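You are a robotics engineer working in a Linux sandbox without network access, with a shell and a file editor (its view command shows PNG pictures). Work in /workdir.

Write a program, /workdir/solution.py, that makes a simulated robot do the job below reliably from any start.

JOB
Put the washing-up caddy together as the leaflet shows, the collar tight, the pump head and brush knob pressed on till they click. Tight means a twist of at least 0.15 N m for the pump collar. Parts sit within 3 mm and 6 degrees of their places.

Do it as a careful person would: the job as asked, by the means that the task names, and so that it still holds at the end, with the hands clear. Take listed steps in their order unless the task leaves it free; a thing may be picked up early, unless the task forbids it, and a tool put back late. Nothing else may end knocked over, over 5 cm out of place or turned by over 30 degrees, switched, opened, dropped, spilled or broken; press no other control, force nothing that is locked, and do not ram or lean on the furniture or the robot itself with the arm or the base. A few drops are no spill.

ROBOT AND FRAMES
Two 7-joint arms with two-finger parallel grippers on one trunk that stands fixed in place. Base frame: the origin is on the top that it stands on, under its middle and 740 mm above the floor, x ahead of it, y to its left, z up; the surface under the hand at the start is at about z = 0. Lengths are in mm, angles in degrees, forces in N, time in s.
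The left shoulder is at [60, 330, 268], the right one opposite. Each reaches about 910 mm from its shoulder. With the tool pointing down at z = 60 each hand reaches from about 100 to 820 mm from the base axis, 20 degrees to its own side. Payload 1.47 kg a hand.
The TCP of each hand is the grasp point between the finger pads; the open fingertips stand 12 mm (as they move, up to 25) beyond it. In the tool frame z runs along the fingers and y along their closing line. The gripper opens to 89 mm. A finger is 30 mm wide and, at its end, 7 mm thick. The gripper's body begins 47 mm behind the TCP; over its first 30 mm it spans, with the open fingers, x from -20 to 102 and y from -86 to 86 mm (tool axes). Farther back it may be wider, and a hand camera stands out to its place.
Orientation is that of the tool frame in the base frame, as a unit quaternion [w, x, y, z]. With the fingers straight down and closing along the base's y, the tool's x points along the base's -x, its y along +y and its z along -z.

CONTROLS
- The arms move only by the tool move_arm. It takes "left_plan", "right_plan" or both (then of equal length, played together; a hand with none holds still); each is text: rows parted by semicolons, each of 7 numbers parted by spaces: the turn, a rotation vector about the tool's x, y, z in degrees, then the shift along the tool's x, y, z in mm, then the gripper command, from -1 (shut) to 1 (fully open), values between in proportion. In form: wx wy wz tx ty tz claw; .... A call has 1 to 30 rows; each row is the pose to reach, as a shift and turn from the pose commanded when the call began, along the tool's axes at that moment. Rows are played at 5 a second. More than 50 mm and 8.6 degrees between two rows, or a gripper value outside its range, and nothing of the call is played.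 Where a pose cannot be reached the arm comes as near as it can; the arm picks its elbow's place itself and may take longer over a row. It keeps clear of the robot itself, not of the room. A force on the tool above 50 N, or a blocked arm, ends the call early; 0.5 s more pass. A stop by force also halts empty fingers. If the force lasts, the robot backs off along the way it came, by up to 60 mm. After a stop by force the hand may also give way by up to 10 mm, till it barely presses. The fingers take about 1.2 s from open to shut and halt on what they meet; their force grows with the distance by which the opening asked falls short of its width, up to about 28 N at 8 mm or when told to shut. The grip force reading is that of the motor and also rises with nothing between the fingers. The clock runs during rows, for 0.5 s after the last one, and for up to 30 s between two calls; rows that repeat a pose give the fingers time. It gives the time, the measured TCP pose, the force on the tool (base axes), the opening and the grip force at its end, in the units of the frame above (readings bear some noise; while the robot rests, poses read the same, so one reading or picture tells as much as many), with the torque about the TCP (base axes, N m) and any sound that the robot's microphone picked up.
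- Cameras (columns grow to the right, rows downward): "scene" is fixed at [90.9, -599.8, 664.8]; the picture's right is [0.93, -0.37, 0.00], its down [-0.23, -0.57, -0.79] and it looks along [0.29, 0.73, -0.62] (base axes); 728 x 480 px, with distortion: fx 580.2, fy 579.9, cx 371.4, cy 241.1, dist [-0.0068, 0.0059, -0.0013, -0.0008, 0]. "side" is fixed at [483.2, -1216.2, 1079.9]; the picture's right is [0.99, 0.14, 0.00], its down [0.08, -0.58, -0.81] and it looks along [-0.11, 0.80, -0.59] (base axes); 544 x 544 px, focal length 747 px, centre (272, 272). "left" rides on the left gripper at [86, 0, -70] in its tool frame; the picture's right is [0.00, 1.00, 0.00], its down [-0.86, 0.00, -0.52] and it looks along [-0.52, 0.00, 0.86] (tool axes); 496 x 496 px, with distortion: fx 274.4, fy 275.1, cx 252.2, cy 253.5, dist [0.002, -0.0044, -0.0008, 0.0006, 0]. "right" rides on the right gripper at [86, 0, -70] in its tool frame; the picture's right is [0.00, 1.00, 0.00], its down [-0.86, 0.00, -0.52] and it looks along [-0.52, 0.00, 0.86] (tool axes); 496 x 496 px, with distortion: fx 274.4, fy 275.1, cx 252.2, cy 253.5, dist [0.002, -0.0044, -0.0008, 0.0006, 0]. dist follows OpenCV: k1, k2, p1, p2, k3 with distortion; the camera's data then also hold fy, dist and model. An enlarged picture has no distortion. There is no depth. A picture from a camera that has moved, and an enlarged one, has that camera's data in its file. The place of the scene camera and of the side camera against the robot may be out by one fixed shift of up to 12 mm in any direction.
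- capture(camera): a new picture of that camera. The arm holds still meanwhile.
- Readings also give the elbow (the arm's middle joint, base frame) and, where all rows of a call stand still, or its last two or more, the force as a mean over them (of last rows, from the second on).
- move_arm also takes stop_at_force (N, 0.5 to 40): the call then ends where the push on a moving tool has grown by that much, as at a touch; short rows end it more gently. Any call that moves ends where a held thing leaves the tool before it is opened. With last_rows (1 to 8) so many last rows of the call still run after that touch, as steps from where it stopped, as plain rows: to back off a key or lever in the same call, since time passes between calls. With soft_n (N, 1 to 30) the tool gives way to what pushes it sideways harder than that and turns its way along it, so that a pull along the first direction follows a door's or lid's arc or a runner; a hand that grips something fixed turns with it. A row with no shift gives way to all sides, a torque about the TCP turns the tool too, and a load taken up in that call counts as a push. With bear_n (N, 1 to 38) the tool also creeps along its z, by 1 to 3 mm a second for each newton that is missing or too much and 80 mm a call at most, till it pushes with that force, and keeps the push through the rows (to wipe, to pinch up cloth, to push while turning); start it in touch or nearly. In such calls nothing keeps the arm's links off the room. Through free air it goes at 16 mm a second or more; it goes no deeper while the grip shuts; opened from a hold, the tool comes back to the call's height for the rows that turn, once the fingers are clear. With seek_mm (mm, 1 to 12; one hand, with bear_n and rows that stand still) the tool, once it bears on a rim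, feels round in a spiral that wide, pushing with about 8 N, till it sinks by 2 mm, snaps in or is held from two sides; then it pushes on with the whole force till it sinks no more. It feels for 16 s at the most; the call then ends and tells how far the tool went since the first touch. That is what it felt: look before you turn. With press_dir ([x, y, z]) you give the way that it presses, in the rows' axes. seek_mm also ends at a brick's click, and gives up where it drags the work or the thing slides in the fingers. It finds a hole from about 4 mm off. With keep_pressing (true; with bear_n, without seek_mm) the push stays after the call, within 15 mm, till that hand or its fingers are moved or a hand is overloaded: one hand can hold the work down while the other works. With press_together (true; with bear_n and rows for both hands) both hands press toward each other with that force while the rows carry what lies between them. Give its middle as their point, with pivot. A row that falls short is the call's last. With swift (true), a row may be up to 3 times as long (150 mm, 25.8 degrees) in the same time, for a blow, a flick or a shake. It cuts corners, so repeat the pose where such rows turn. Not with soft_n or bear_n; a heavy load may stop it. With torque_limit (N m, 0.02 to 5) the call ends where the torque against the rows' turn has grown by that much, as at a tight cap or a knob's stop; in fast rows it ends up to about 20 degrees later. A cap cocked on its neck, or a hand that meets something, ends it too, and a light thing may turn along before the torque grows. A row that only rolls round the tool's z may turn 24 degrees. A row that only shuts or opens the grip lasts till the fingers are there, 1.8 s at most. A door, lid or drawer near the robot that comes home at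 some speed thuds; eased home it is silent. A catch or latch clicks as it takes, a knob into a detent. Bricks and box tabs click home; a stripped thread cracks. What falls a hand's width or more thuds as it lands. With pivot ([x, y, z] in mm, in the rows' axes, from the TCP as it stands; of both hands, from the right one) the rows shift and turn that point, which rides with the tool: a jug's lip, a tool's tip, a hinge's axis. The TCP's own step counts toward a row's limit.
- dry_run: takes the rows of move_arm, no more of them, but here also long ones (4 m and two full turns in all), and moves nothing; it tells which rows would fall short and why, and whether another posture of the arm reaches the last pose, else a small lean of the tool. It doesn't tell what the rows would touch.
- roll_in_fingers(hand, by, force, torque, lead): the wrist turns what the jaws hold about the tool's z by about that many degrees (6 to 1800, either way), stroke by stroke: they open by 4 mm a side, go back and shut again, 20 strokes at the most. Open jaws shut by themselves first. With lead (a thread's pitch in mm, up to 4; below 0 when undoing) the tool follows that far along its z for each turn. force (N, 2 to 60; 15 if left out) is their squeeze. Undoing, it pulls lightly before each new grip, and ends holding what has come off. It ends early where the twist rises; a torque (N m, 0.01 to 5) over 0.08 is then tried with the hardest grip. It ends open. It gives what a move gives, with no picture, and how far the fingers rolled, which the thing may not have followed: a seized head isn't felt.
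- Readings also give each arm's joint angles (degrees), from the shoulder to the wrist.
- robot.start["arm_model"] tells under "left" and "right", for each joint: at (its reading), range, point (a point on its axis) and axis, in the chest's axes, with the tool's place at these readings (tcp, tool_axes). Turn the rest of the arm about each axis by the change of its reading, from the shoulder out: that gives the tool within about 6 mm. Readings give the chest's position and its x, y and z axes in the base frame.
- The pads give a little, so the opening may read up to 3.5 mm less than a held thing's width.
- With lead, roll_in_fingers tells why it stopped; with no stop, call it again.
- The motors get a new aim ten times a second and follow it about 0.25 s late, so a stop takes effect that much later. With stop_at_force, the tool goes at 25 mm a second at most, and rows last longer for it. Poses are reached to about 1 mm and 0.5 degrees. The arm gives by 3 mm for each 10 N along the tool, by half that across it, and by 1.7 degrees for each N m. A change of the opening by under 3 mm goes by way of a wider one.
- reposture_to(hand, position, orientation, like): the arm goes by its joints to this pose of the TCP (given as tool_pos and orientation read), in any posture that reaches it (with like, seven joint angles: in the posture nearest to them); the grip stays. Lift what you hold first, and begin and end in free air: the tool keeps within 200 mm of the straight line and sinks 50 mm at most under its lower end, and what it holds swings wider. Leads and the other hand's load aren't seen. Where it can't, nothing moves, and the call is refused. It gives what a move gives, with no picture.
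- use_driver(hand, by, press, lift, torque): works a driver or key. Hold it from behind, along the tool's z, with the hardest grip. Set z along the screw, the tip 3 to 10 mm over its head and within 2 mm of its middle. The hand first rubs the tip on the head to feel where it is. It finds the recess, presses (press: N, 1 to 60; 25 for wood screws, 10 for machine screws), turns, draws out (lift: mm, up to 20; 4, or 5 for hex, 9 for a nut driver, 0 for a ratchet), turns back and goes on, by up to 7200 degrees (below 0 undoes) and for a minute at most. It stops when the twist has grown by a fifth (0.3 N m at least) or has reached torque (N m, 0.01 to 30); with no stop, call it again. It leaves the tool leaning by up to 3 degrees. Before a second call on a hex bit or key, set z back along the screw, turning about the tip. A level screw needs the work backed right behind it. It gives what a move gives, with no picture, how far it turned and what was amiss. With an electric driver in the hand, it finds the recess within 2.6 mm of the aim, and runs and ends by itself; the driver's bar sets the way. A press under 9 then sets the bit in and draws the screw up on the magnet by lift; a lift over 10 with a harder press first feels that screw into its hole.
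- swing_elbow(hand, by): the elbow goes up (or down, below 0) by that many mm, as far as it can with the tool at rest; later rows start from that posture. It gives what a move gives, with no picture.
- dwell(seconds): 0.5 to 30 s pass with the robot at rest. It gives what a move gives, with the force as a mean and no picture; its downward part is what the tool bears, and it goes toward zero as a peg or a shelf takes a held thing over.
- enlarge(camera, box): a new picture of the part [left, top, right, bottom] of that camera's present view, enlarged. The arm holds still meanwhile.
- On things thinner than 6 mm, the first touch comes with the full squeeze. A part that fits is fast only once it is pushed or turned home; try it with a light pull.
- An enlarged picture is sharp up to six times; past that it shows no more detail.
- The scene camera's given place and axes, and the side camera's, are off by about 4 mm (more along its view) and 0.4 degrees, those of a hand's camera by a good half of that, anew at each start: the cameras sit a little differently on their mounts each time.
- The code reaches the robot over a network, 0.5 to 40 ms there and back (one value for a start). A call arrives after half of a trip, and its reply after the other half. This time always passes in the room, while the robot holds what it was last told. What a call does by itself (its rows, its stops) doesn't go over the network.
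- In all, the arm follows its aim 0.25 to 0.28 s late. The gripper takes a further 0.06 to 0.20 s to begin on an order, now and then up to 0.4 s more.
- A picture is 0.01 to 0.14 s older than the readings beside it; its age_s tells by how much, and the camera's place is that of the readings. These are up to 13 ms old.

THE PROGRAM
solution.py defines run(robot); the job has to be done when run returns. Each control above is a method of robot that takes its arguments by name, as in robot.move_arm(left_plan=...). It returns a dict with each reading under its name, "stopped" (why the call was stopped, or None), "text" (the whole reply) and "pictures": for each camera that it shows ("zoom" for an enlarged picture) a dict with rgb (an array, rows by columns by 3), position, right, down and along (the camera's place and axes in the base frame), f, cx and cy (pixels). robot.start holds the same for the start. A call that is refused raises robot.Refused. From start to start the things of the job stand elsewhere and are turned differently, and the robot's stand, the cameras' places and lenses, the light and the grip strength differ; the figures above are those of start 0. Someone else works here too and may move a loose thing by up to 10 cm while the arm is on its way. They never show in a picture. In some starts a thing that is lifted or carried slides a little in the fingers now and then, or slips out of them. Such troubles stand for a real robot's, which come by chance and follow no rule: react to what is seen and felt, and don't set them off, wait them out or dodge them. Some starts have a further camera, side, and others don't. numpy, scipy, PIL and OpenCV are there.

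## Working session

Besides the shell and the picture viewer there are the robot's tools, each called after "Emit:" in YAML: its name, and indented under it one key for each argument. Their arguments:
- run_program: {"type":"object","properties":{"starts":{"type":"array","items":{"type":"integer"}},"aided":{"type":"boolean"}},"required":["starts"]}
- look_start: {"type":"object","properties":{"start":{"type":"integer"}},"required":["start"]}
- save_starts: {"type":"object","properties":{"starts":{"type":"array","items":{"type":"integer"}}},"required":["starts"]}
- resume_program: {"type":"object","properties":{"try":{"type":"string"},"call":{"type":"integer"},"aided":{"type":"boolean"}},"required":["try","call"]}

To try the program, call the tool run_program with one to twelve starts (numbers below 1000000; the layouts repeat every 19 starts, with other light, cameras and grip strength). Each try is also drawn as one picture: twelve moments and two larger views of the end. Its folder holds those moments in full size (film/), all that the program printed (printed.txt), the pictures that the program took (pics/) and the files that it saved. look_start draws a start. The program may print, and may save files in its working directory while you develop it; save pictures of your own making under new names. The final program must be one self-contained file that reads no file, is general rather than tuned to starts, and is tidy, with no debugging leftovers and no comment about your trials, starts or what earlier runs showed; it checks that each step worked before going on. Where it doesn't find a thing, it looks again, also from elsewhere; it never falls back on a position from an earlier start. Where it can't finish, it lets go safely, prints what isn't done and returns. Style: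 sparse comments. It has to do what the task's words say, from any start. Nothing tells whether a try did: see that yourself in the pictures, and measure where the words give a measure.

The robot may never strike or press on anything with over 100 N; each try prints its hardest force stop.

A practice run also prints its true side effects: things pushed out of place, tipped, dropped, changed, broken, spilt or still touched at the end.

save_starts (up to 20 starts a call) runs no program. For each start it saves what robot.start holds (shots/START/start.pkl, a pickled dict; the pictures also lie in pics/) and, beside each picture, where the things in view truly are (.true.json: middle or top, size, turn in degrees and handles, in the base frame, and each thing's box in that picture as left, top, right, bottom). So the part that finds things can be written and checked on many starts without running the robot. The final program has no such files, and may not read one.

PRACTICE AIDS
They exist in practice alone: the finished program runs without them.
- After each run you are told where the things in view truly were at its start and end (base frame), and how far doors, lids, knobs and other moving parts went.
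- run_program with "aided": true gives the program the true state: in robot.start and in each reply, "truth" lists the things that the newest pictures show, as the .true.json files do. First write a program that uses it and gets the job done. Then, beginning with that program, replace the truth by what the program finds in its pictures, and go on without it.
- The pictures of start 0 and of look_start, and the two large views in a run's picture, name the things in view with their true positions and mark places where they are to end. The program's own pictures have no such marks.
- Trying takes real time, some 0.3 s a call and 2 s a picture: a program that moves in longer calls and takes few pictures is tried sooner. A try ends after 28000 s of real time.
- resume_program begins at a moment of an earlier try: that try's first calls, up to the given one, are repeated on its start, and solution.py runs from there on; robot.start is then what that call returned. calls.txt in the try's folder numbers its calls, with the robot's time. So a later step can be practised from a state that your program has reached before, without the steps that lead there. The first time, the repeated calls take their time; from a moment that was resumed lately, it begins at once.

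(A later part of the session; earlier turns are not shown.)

View /workdir/v/ttle.png

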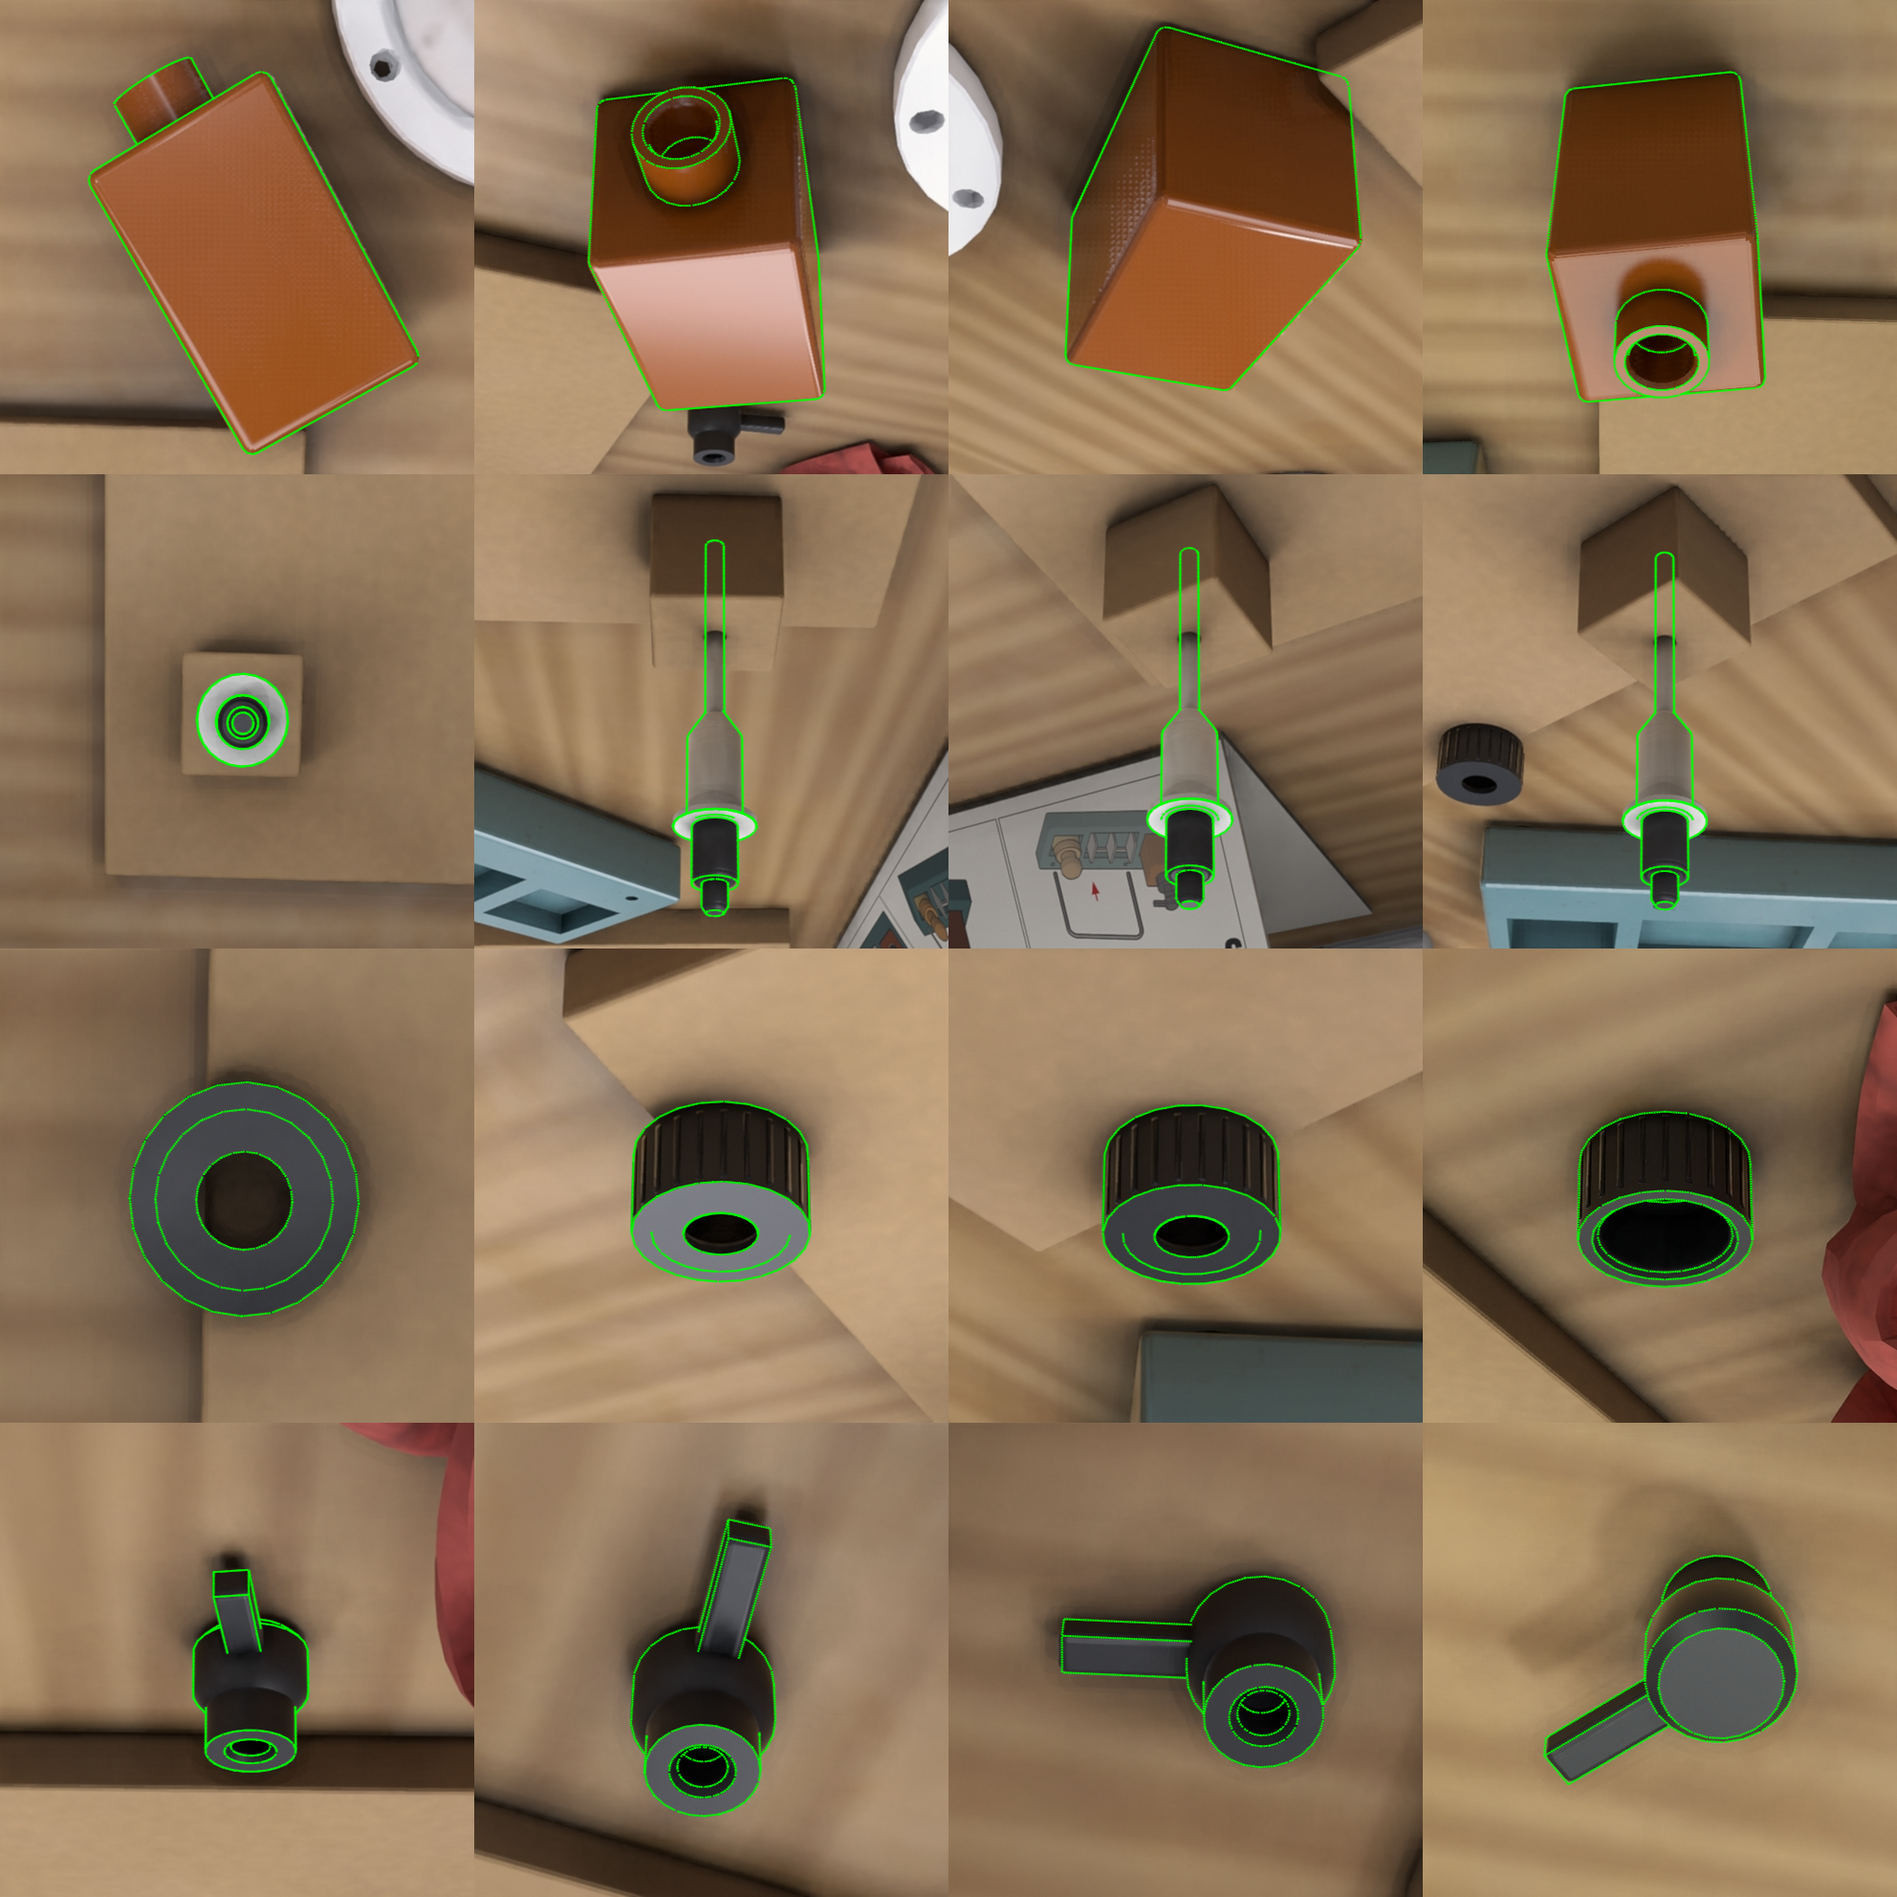

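View /workdir/v/head.png

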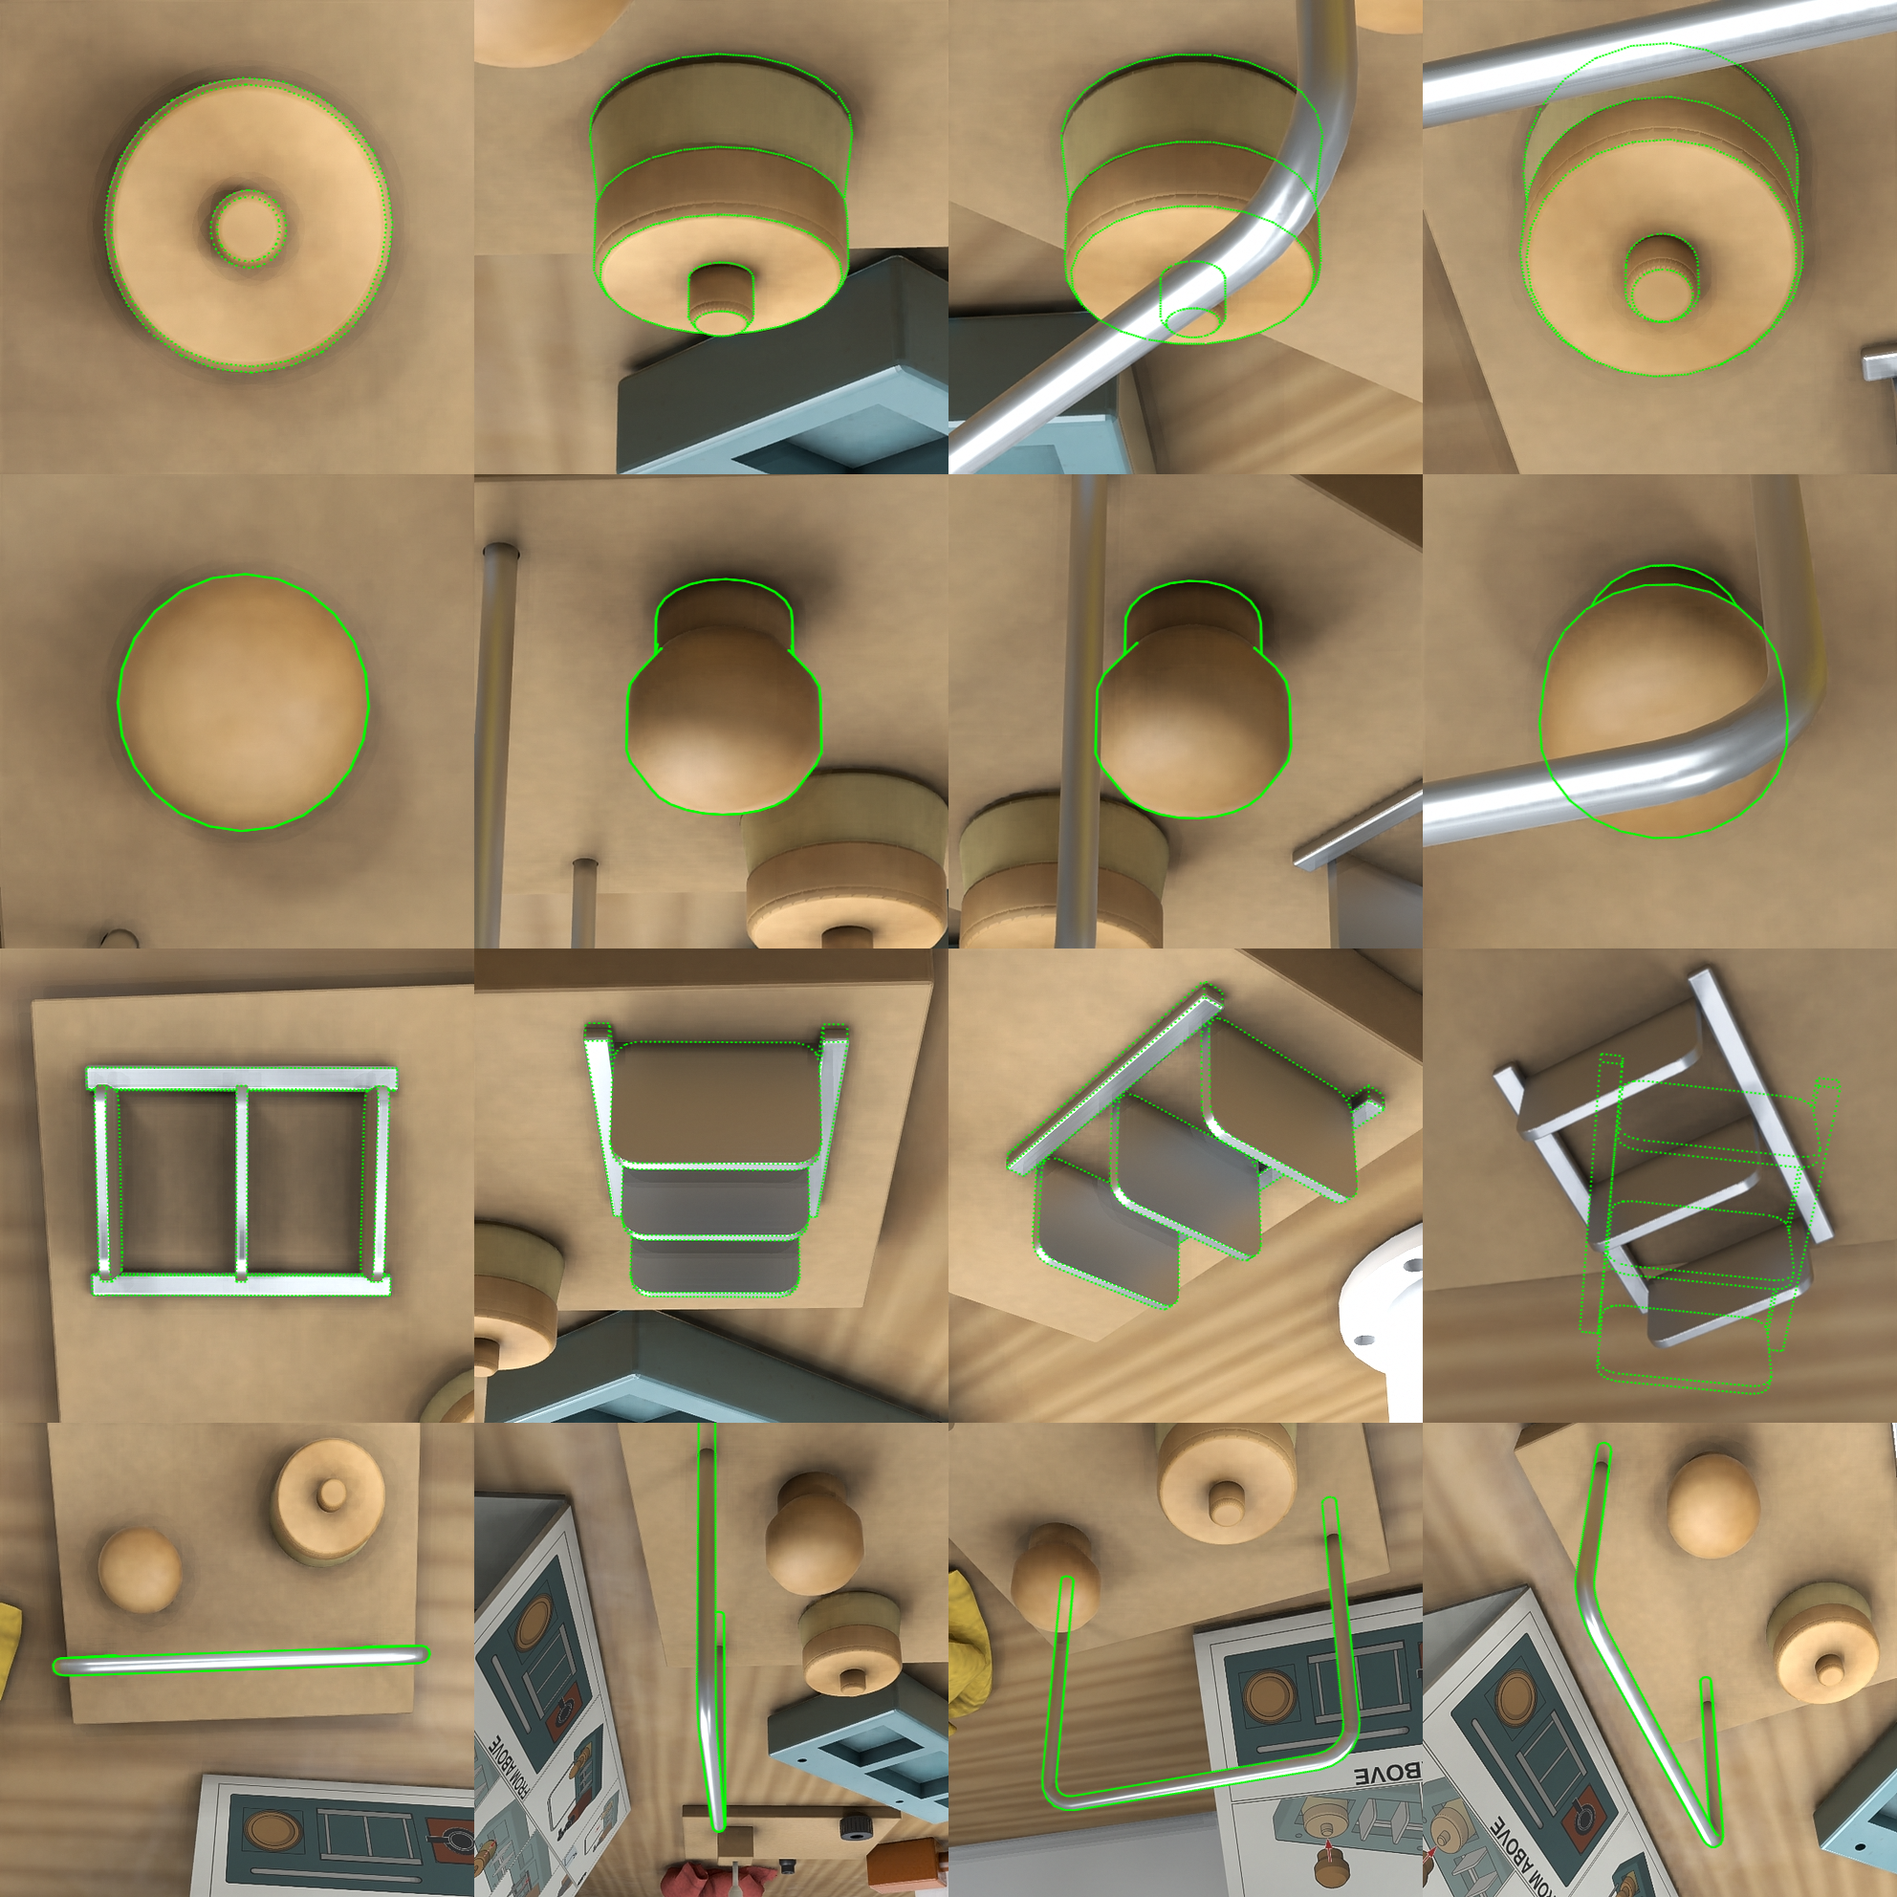

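```bash
cd /workdir; ls; ls src dev runs; cat src/10_geom.py src/20_kin.py src/30_mesh.py
```

```text
dev
last.sh
mont.py
pics
runs
shots
solution.py
src
start0
v
dev:
cal.py
fit0.py
lib0.py
lib1.py
meas.py
mont.py
shape.py
t2.py
t3.py
t4.py
t5.py
t6.py
t7.py
t8.py
t_kin.py

runs:
002_start0
003_start12
004_start1
005_start1
006_start2
007_start2
008_start12
008_start2

src:
10_geom.py
20_kin.py
30_mesh.py
import itertools

import cv2
import numpy as np
from scipy import ndimage
from scipy.spatial.transform import Rotation

X, Y, Z = np.eye(3)
HANDS = ('left', 'right')


# ---------------------------------------------------------------- geometry

def unit(v):
    v = np.asarray(v, float)
    return v / np.maximum(np.linalg.norm(v, axis=-1, keepdims=True), 1e-12)


def rot(axis, degrees):
    """Rotation matrices about one axis, for one angle or an array of them."""
    a = np.radians(np.asarray(degrees, float))[..., None, None]
    k = np.cross(np.eye(3), unit(axis))
    return np.eye(3) + np.sin(a) * k + (1 - np.cos(a)) * (k @ k)


def rotvec(R):
    return Rotation.from_matrix(R).as_rotvec(degrees=True)


def from_rotvec(w):
    return Rotation.from_rotvec(w, degrees=True).as_matrix()


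def pose(p=(0, 0, 0), R=np.eye(3)):
    p, R = np.asarray(p, float), np.asarray(R, float)
    T = np.zeros(np.broadcast_shapes(p.shape[:-1], R.shape[:-2]) + (4, 4))
    T[..., :3, :3], T[..., :3, 3], T[..., 3, 3] = R, p, 1
    return T


def turn(axis, degrees):
    return pose(R=rot(axis, degrees))


def inv(T):
    R = np.swapaxes(T[..., :3, :3], -1, -2)
    return pose(-(R @ T[..., :3, 3:])[..., 0], R)


def apply(T, points):
    return np.asarray(points, float) @ np.swapaxes(T[..., :3, :3], -1, -2) + (
        T[..., None, :3, 3] if T.ndim > 2 else T[:3, 3])


def shifted(T, v):
    return pose(T[..., :3, 3] + v, T[..., :3, :3])


def angle(a, b):
    return np.degrees(np.arccos(np.clip(np.sum(unit(a) * unit(b), -1), -1, 1)))


def wrap(degrees, period=360):
    return (degrees + period / 2) % period - period / 2


def heading(v):
    return np.degrees(np.arctan2(v[1], v[0]))


def align(a, b):
    """The smallest rotation that takes direction a to direction b."""
    axis = np.cross(a, b)
    if np.linalg.norm(axis) < 1e-9:
        axis = np.cross(a, [0.6, 0.64, 0.48])
    return rot(axis, angle(a, b))


def gap(A, B):
    """Distance and angle between two poses."""
    return np.linalg.norm(A[:3, 3] - B[:3, 3]), np.linalg.norm(rotvec(A[:3, :3].T @ B[:3, :3]))


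def between(A, B, s):
    return pose(A[:3, 3] + s * (B[:3, 3] - A[:3, 3]), A[:3, :3] @ from_rotvec(s * rotvec(A[:3, :3].T @ B[:3, :3])))


def orthonormal(R):
    u, _, vt = np.linalg.svd(R)
    return u @ vt


DOWN = np.diag([-1.0, 1.0, -1.0])


# ---------------------------------------------------------------- kinematics

def swing(axis, a, b):
    """The turn about axis that brings a nearest to b."""
    along = (a @ axis) * (b @ axis)
    return np.degrees(np.arctan2(np.cross(a, b) @ axis, np.sum(a * b, -1) - along))


def swing_twice(u, v, a, b, sign):
    """Turns about the square axes u and v (v first) that take a to b, and where they exist."""
    a, b = unit(a), unit(b)
    rest = 1 - (b @ u) ** 2 - (a @ v) ** 2
    c = (b @ u)[..., None] * u + (a @ v)[..., None] * v + (sign * np.sqrt(np.abs(rest)))[..., None] * np.cross(u, v)
    return swing(u, c, b), swing(v, a, c), rest > 0


class Chain:
    """One arm as seven screw axes in the base frame."""

    def __init__(self, model, chest):
        self.zero = np.array(model['at'], float)
        self.low, self.high = np.array(model['range'], float).T
        self.points = apply(chest, model['point'])
        self.axes = unit(np.array(model['axis']) @ chest[:3, :3].T)
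        self.tool = chest @ pose(model['tcp'], orthonormal(np.array(model['tool_axes']).T))
        self.shoulder, self.elbow, self.wrist = self.points[[1, 3, 5]]

    def joint(self, i, change):
        R = rot(self.axes[i], change)
        return pose(self.points[i] - R @ self.points[i], R)

    def links(self, q):
        change = np.asarray(q, float) - self.zero
        return list(itertools.accumulate((self.joint(i, change[..., i]) for i in range(7)), np.matmul))

    def forward(self, q):
        return self.links(q)[-1] @ self.tool

    def jacobian(self, q):
        links = self.links(q)
        tip = (links[-1] @ self.tool)[..., :3, 3]
        axes = np.stack([T[..., :3, :3] @ a for T, a in zip(links, self.axes)], -2)
        points = np.stack([T[..., :3, :3] @ p + T[..., :3, 3] for T, p in zip(links, self.points)], -2)
        shift = np.radians(np.cross(axes, tip[..., None, :] - points))
        return np.swapaxes(np.concatenate([shift, axes], -1), -1, -2)

    def postures(self, T, step=5.0):
        """All postures that reach T, sampled along the last joint."""
        last = np.repeat(np.arange(self.low[6] + 2, self.high[6], step) - self.zero[6], 4)
        wrist_sign, shoulder_sign = np.resize([1, -1], len(last)), np.resize([1, 1, -1, -1], len(last))
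        A = T @ inv(self.tool) @ self.joint(6, -last)
        reach = np.linalg.norm(apply(A, [self.wrist])[:, 0] - self.shoulder, axis=1)
        axis = self.axes[3]
        upper, fore = self.shoulder - self.elbow, self.wrist - self.elbow
        cos = (upper @ upper + fore @ fore - reach ** 2) / (2 * np.linalg.norm(upper) * np.linalg.norm(fore))
        now = swing(axis, upper, fore)
        d4 = np.sign(now) * np.degrees(np.arccos(np.clip(cos, -1, 1))) - now
        a = apply(inv(A), [self.shoulder])[:, 0] - self.wrist
        b = apply(self.joint(3, -d4), [self.shoulder])[:, 0] - self.wrist
        d5, d6, ok = swing_twice(self.axes[4], self.axes[5], a, b, wrist_sign)
        R = A[:, :3, :3] @ np.swapaxes(rot(axis, d4) @ rot(self.axes[4], d5) @ rot(self.axes[5], d6), 1, 2)
        d1, d2, ok2 = swing_twice(self.axes[0], self.axes[1], np.tile(self.axes[2], (len(last), 1)),
                                  R @ self.axes[2], shoulder_sign)
        R = np.swapaxes(rot(self.axes[0], d1) @ rot(self.axes[1], d2), 1, 2) @ R
        d3 = swing(self.axes[2], axis, R @ axis)
        middle = (self.low + self.high) / 2
        q = middle + wrap(np.stack([d1, d2, d3, d4, d5, d6, last], 1) + self.zero - middle)
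        return q[ok & ok2 & (np.abs(cos) < 1) & (self.margin(q) > 0)]

    def margin(self, q):
        return np.minimum(q - self.low, self.high - q).min(-1)

    def follow(self, q, T, steps=4):
        """The postures that the least joint motion leads to when the tool goes straight to T."""
        q = np.array(q, float)
        for left in list(range(steps, 0, -1)) + [1]:
            now = self.forward(q)
            error = np.concatenate([T[:3, 3] - now[..., :3, 3],
                                    rotvec(T[:3, :3] @ np.swapaxes(now[..., :3, :3], -1, -2))], -1) / left
            J = self.jacobian(q)
            Jt = np.swapaxes(J, -1, -2)
            q = q + (Jt @ np.linalg.solve(J @ Jt + 1e-3 * np.eye(6), error[..., None]))[..., 0]
        return q


# ---------------------------------------------------------------- shapes

def loft(rings, closed=True):
    """Triangles through rings of equally many points, listed from bottom to top, anticlockwise."""
    rings = np.asarray(rings, float)
    n, m = rings.shape[:2]
    i, j = np.meshgrid(np.arange(n - 1), np.arange(m), indexing='ij')
    a, b = (i * m + j).ravel(), (i * m + (j + 1) % m).ravel()
    faces = [np.stack([a, b, b + m], 1), np.stack([a, b + m, a + m], 1)]
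    if closed:
        k = np.arange(1, m - 1)
        faces += [np.stack([0 * k, k + 1, k], 1), np.stack([0 * k, k, k + 1], 1) + (n - 1) * m]
    return rings.reshape(-1, 3)[np.concatenate(faces)]


def lathe(profile, sides=24):
    a = np.arange(sides) * 2 * np.pi / sides
    k = 2 / (1 + np.cos(np.pi / sides))
    return loft([np.stack([k * r * np.cos(a), k * r * np.sin(a), z + 0 * a], 1) for r, z in profile])


def outline(half_x, half_y, corner, z):
    a = np.radians([0, 30, 60, 90]) if corner else np.zeros(1)
    return np.concatenate([np.stack([sx * (half_x - corner) + corner * np.cos(a + k * np.pi / 2),
                                     sy * (half_y - corner) + corner * np.sin(a + k * np.pi / 2), z + 0 * a], 1)
                           for k, (sx, sy) in enumerate([(1, 1), (-1, 1), (-1, -1), (1, -1)])])


def block(low, high, corner=0.0, edge=0.0):
    """A box with rounded upright edges (corner) and rounded top and bottom edges (edge)."""
    middle, half = np.add(low, high) / 2, np.subtract(high, low) / 2
    a = np.radians([0, 30, 60, 90]) if edge else np.zeros(1)
    steps = list(zip(edge * (1 - np.sin(a)), half[2] - edge * (1 - np.cos(a))))
    steps = [(inset, -z) for inset, z in steps] + steps[::-1]
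    return middle + loft([outline(half[0] - inset, half[1] - inset, corner and max(corner - inset, 0.05), z)
                          for inset, z in steps])


def tube(path, radius, sides=12):
    """A round bar along a path in the yz plane."""
    path = np.asarray(path, float)
    legs = unit(np.diff(path, axis=0))
    across = np.cross(unit(np.vstack([legs[:1], legs]) + np.vstack([legs, legs[-1:]])), X)
    a = np.arange(sides)[:, None] * 2 * np.pi / sides
    return loft([p + radius * (np.cos(a) * X + np.sin(a) * n) for p, n in zip(path, across)])


class Mesh:
    """Triangles, and the edges among them that show in a picture: creases and outlines."""

    def __init__(self, *pieces, marks=(), crease=40):
        triangles = np.concatenate(pieces)
        self.vertices, faces = np.unique(np.round(triangles.reshape(-1, 3), 4), axis=0, return_inverse=True)
        self.faces = faces.reshape(-1, 3)
        self.normals = unit(np.cross(triangles[:, 1] - triangles[:, 0], triangles[:, 2] - triangles[:, 0]))
        pairs = np.sort(self.faces[:, [[0, 1], [1, 2], [2, 0]]].reshape(-1, 2), 1)
        order = np.lexsort(pairs.T)
        same = np.flatnonzero((pairs[order[1:]] == pairs[order[:-1]]).all(1))
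        sides = np.stack([order[same], order[same + 1]], 1) // 3
        bend = angle(self.normals[sides[:, 0]], self.normals[sides[:, 1]])
        self.edges = self.vertices[pairs[order[same]][bend > 1]]
        self.sides, self.sharp = sides[bend > 1], bend[bend > 1] > crease
        self.marks = np.concatenate([np.stack([m, np.roll(m, -1, 0)], 1) for m in marks] or [np.zeros((0, 2, 3))])
        self.middle = (self.vertices.min(0) + self.vertices.max(0)) / 2
        self.radius = np.linalg.norm(self.vertices - self.middle, axis=1).max()

    def facing(self, eye):
        return np.sum(self.normals * (eye - self.vertices[self.faces[:, 0]]), 1) > 0

    def hides(self, eye, points, slack=0.4):
        """Which of the points lie behind this shape, seen from eye."""
        front = self.facing(eye)
        a, b, c = np.moveaxis((self.vertices - eye)[self.faces[front]], 1, 0)
        rays = points - eye
        hidden = np.zeros(len(points), bool)
        if not len(a) or not len(rays):
            return hidden
        ways = unit(rays).astype(np.float32)
        inside = np.ones((len(rays), len(a)), bool)
        for u, v in ((a, b), (b, c), (c, a)):
            inside &= ways @ unit(np.cross(v, u)).astype(np.float32).T > -1e-6
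        i, j = np.nonzero(inside)
        n = self.normals[front][j]
        depth = np.sum(a[j] * n, 1) / np.minimum(np.sum(ways[i] * n, 1), -1e-9)
        length = np.linalg.norm(rays[i], axis=1)
        hidden[i[(depth < length - slack) & (np.sum((a[j] - rays[i]) * n, 1) > slack / 4)]] = True
        return hidden

    def contour(self, eye, count):
        """About count visible edge points, their directions, and which of them are on an outline."""
        front = self.facing(eye)[self.sides]
        rim = front[:, 0] != front[:, 1]
        shown = rim | self.sharp & front[:, 0]
        edges = np.concatenate([self.edges[shown], self.marks])
        rim = np.concatenate([rim[shown], np.zeros(len(self.marks), bool)])
        runs = edges[:, 1] - edges[:, 0]
        lengths = np.linalg.norm(np.cross(runs, unit(edges[:, 0] - eye)), axis=1) + 1e-9
        ends = np.cumsum(lengths)
        at = (np.arange(count) + 0.5) * ends[-1] / count
        k = np.searchsorted(ends, at)
        points = edges[k, 1] - runs[k] * ((ends[k] - at) / lengths[k])[:, None]
        seen = ~self.hides(eye, points)
        return points[seen], unit(runs[k][seen]), rim[k][seen]
```

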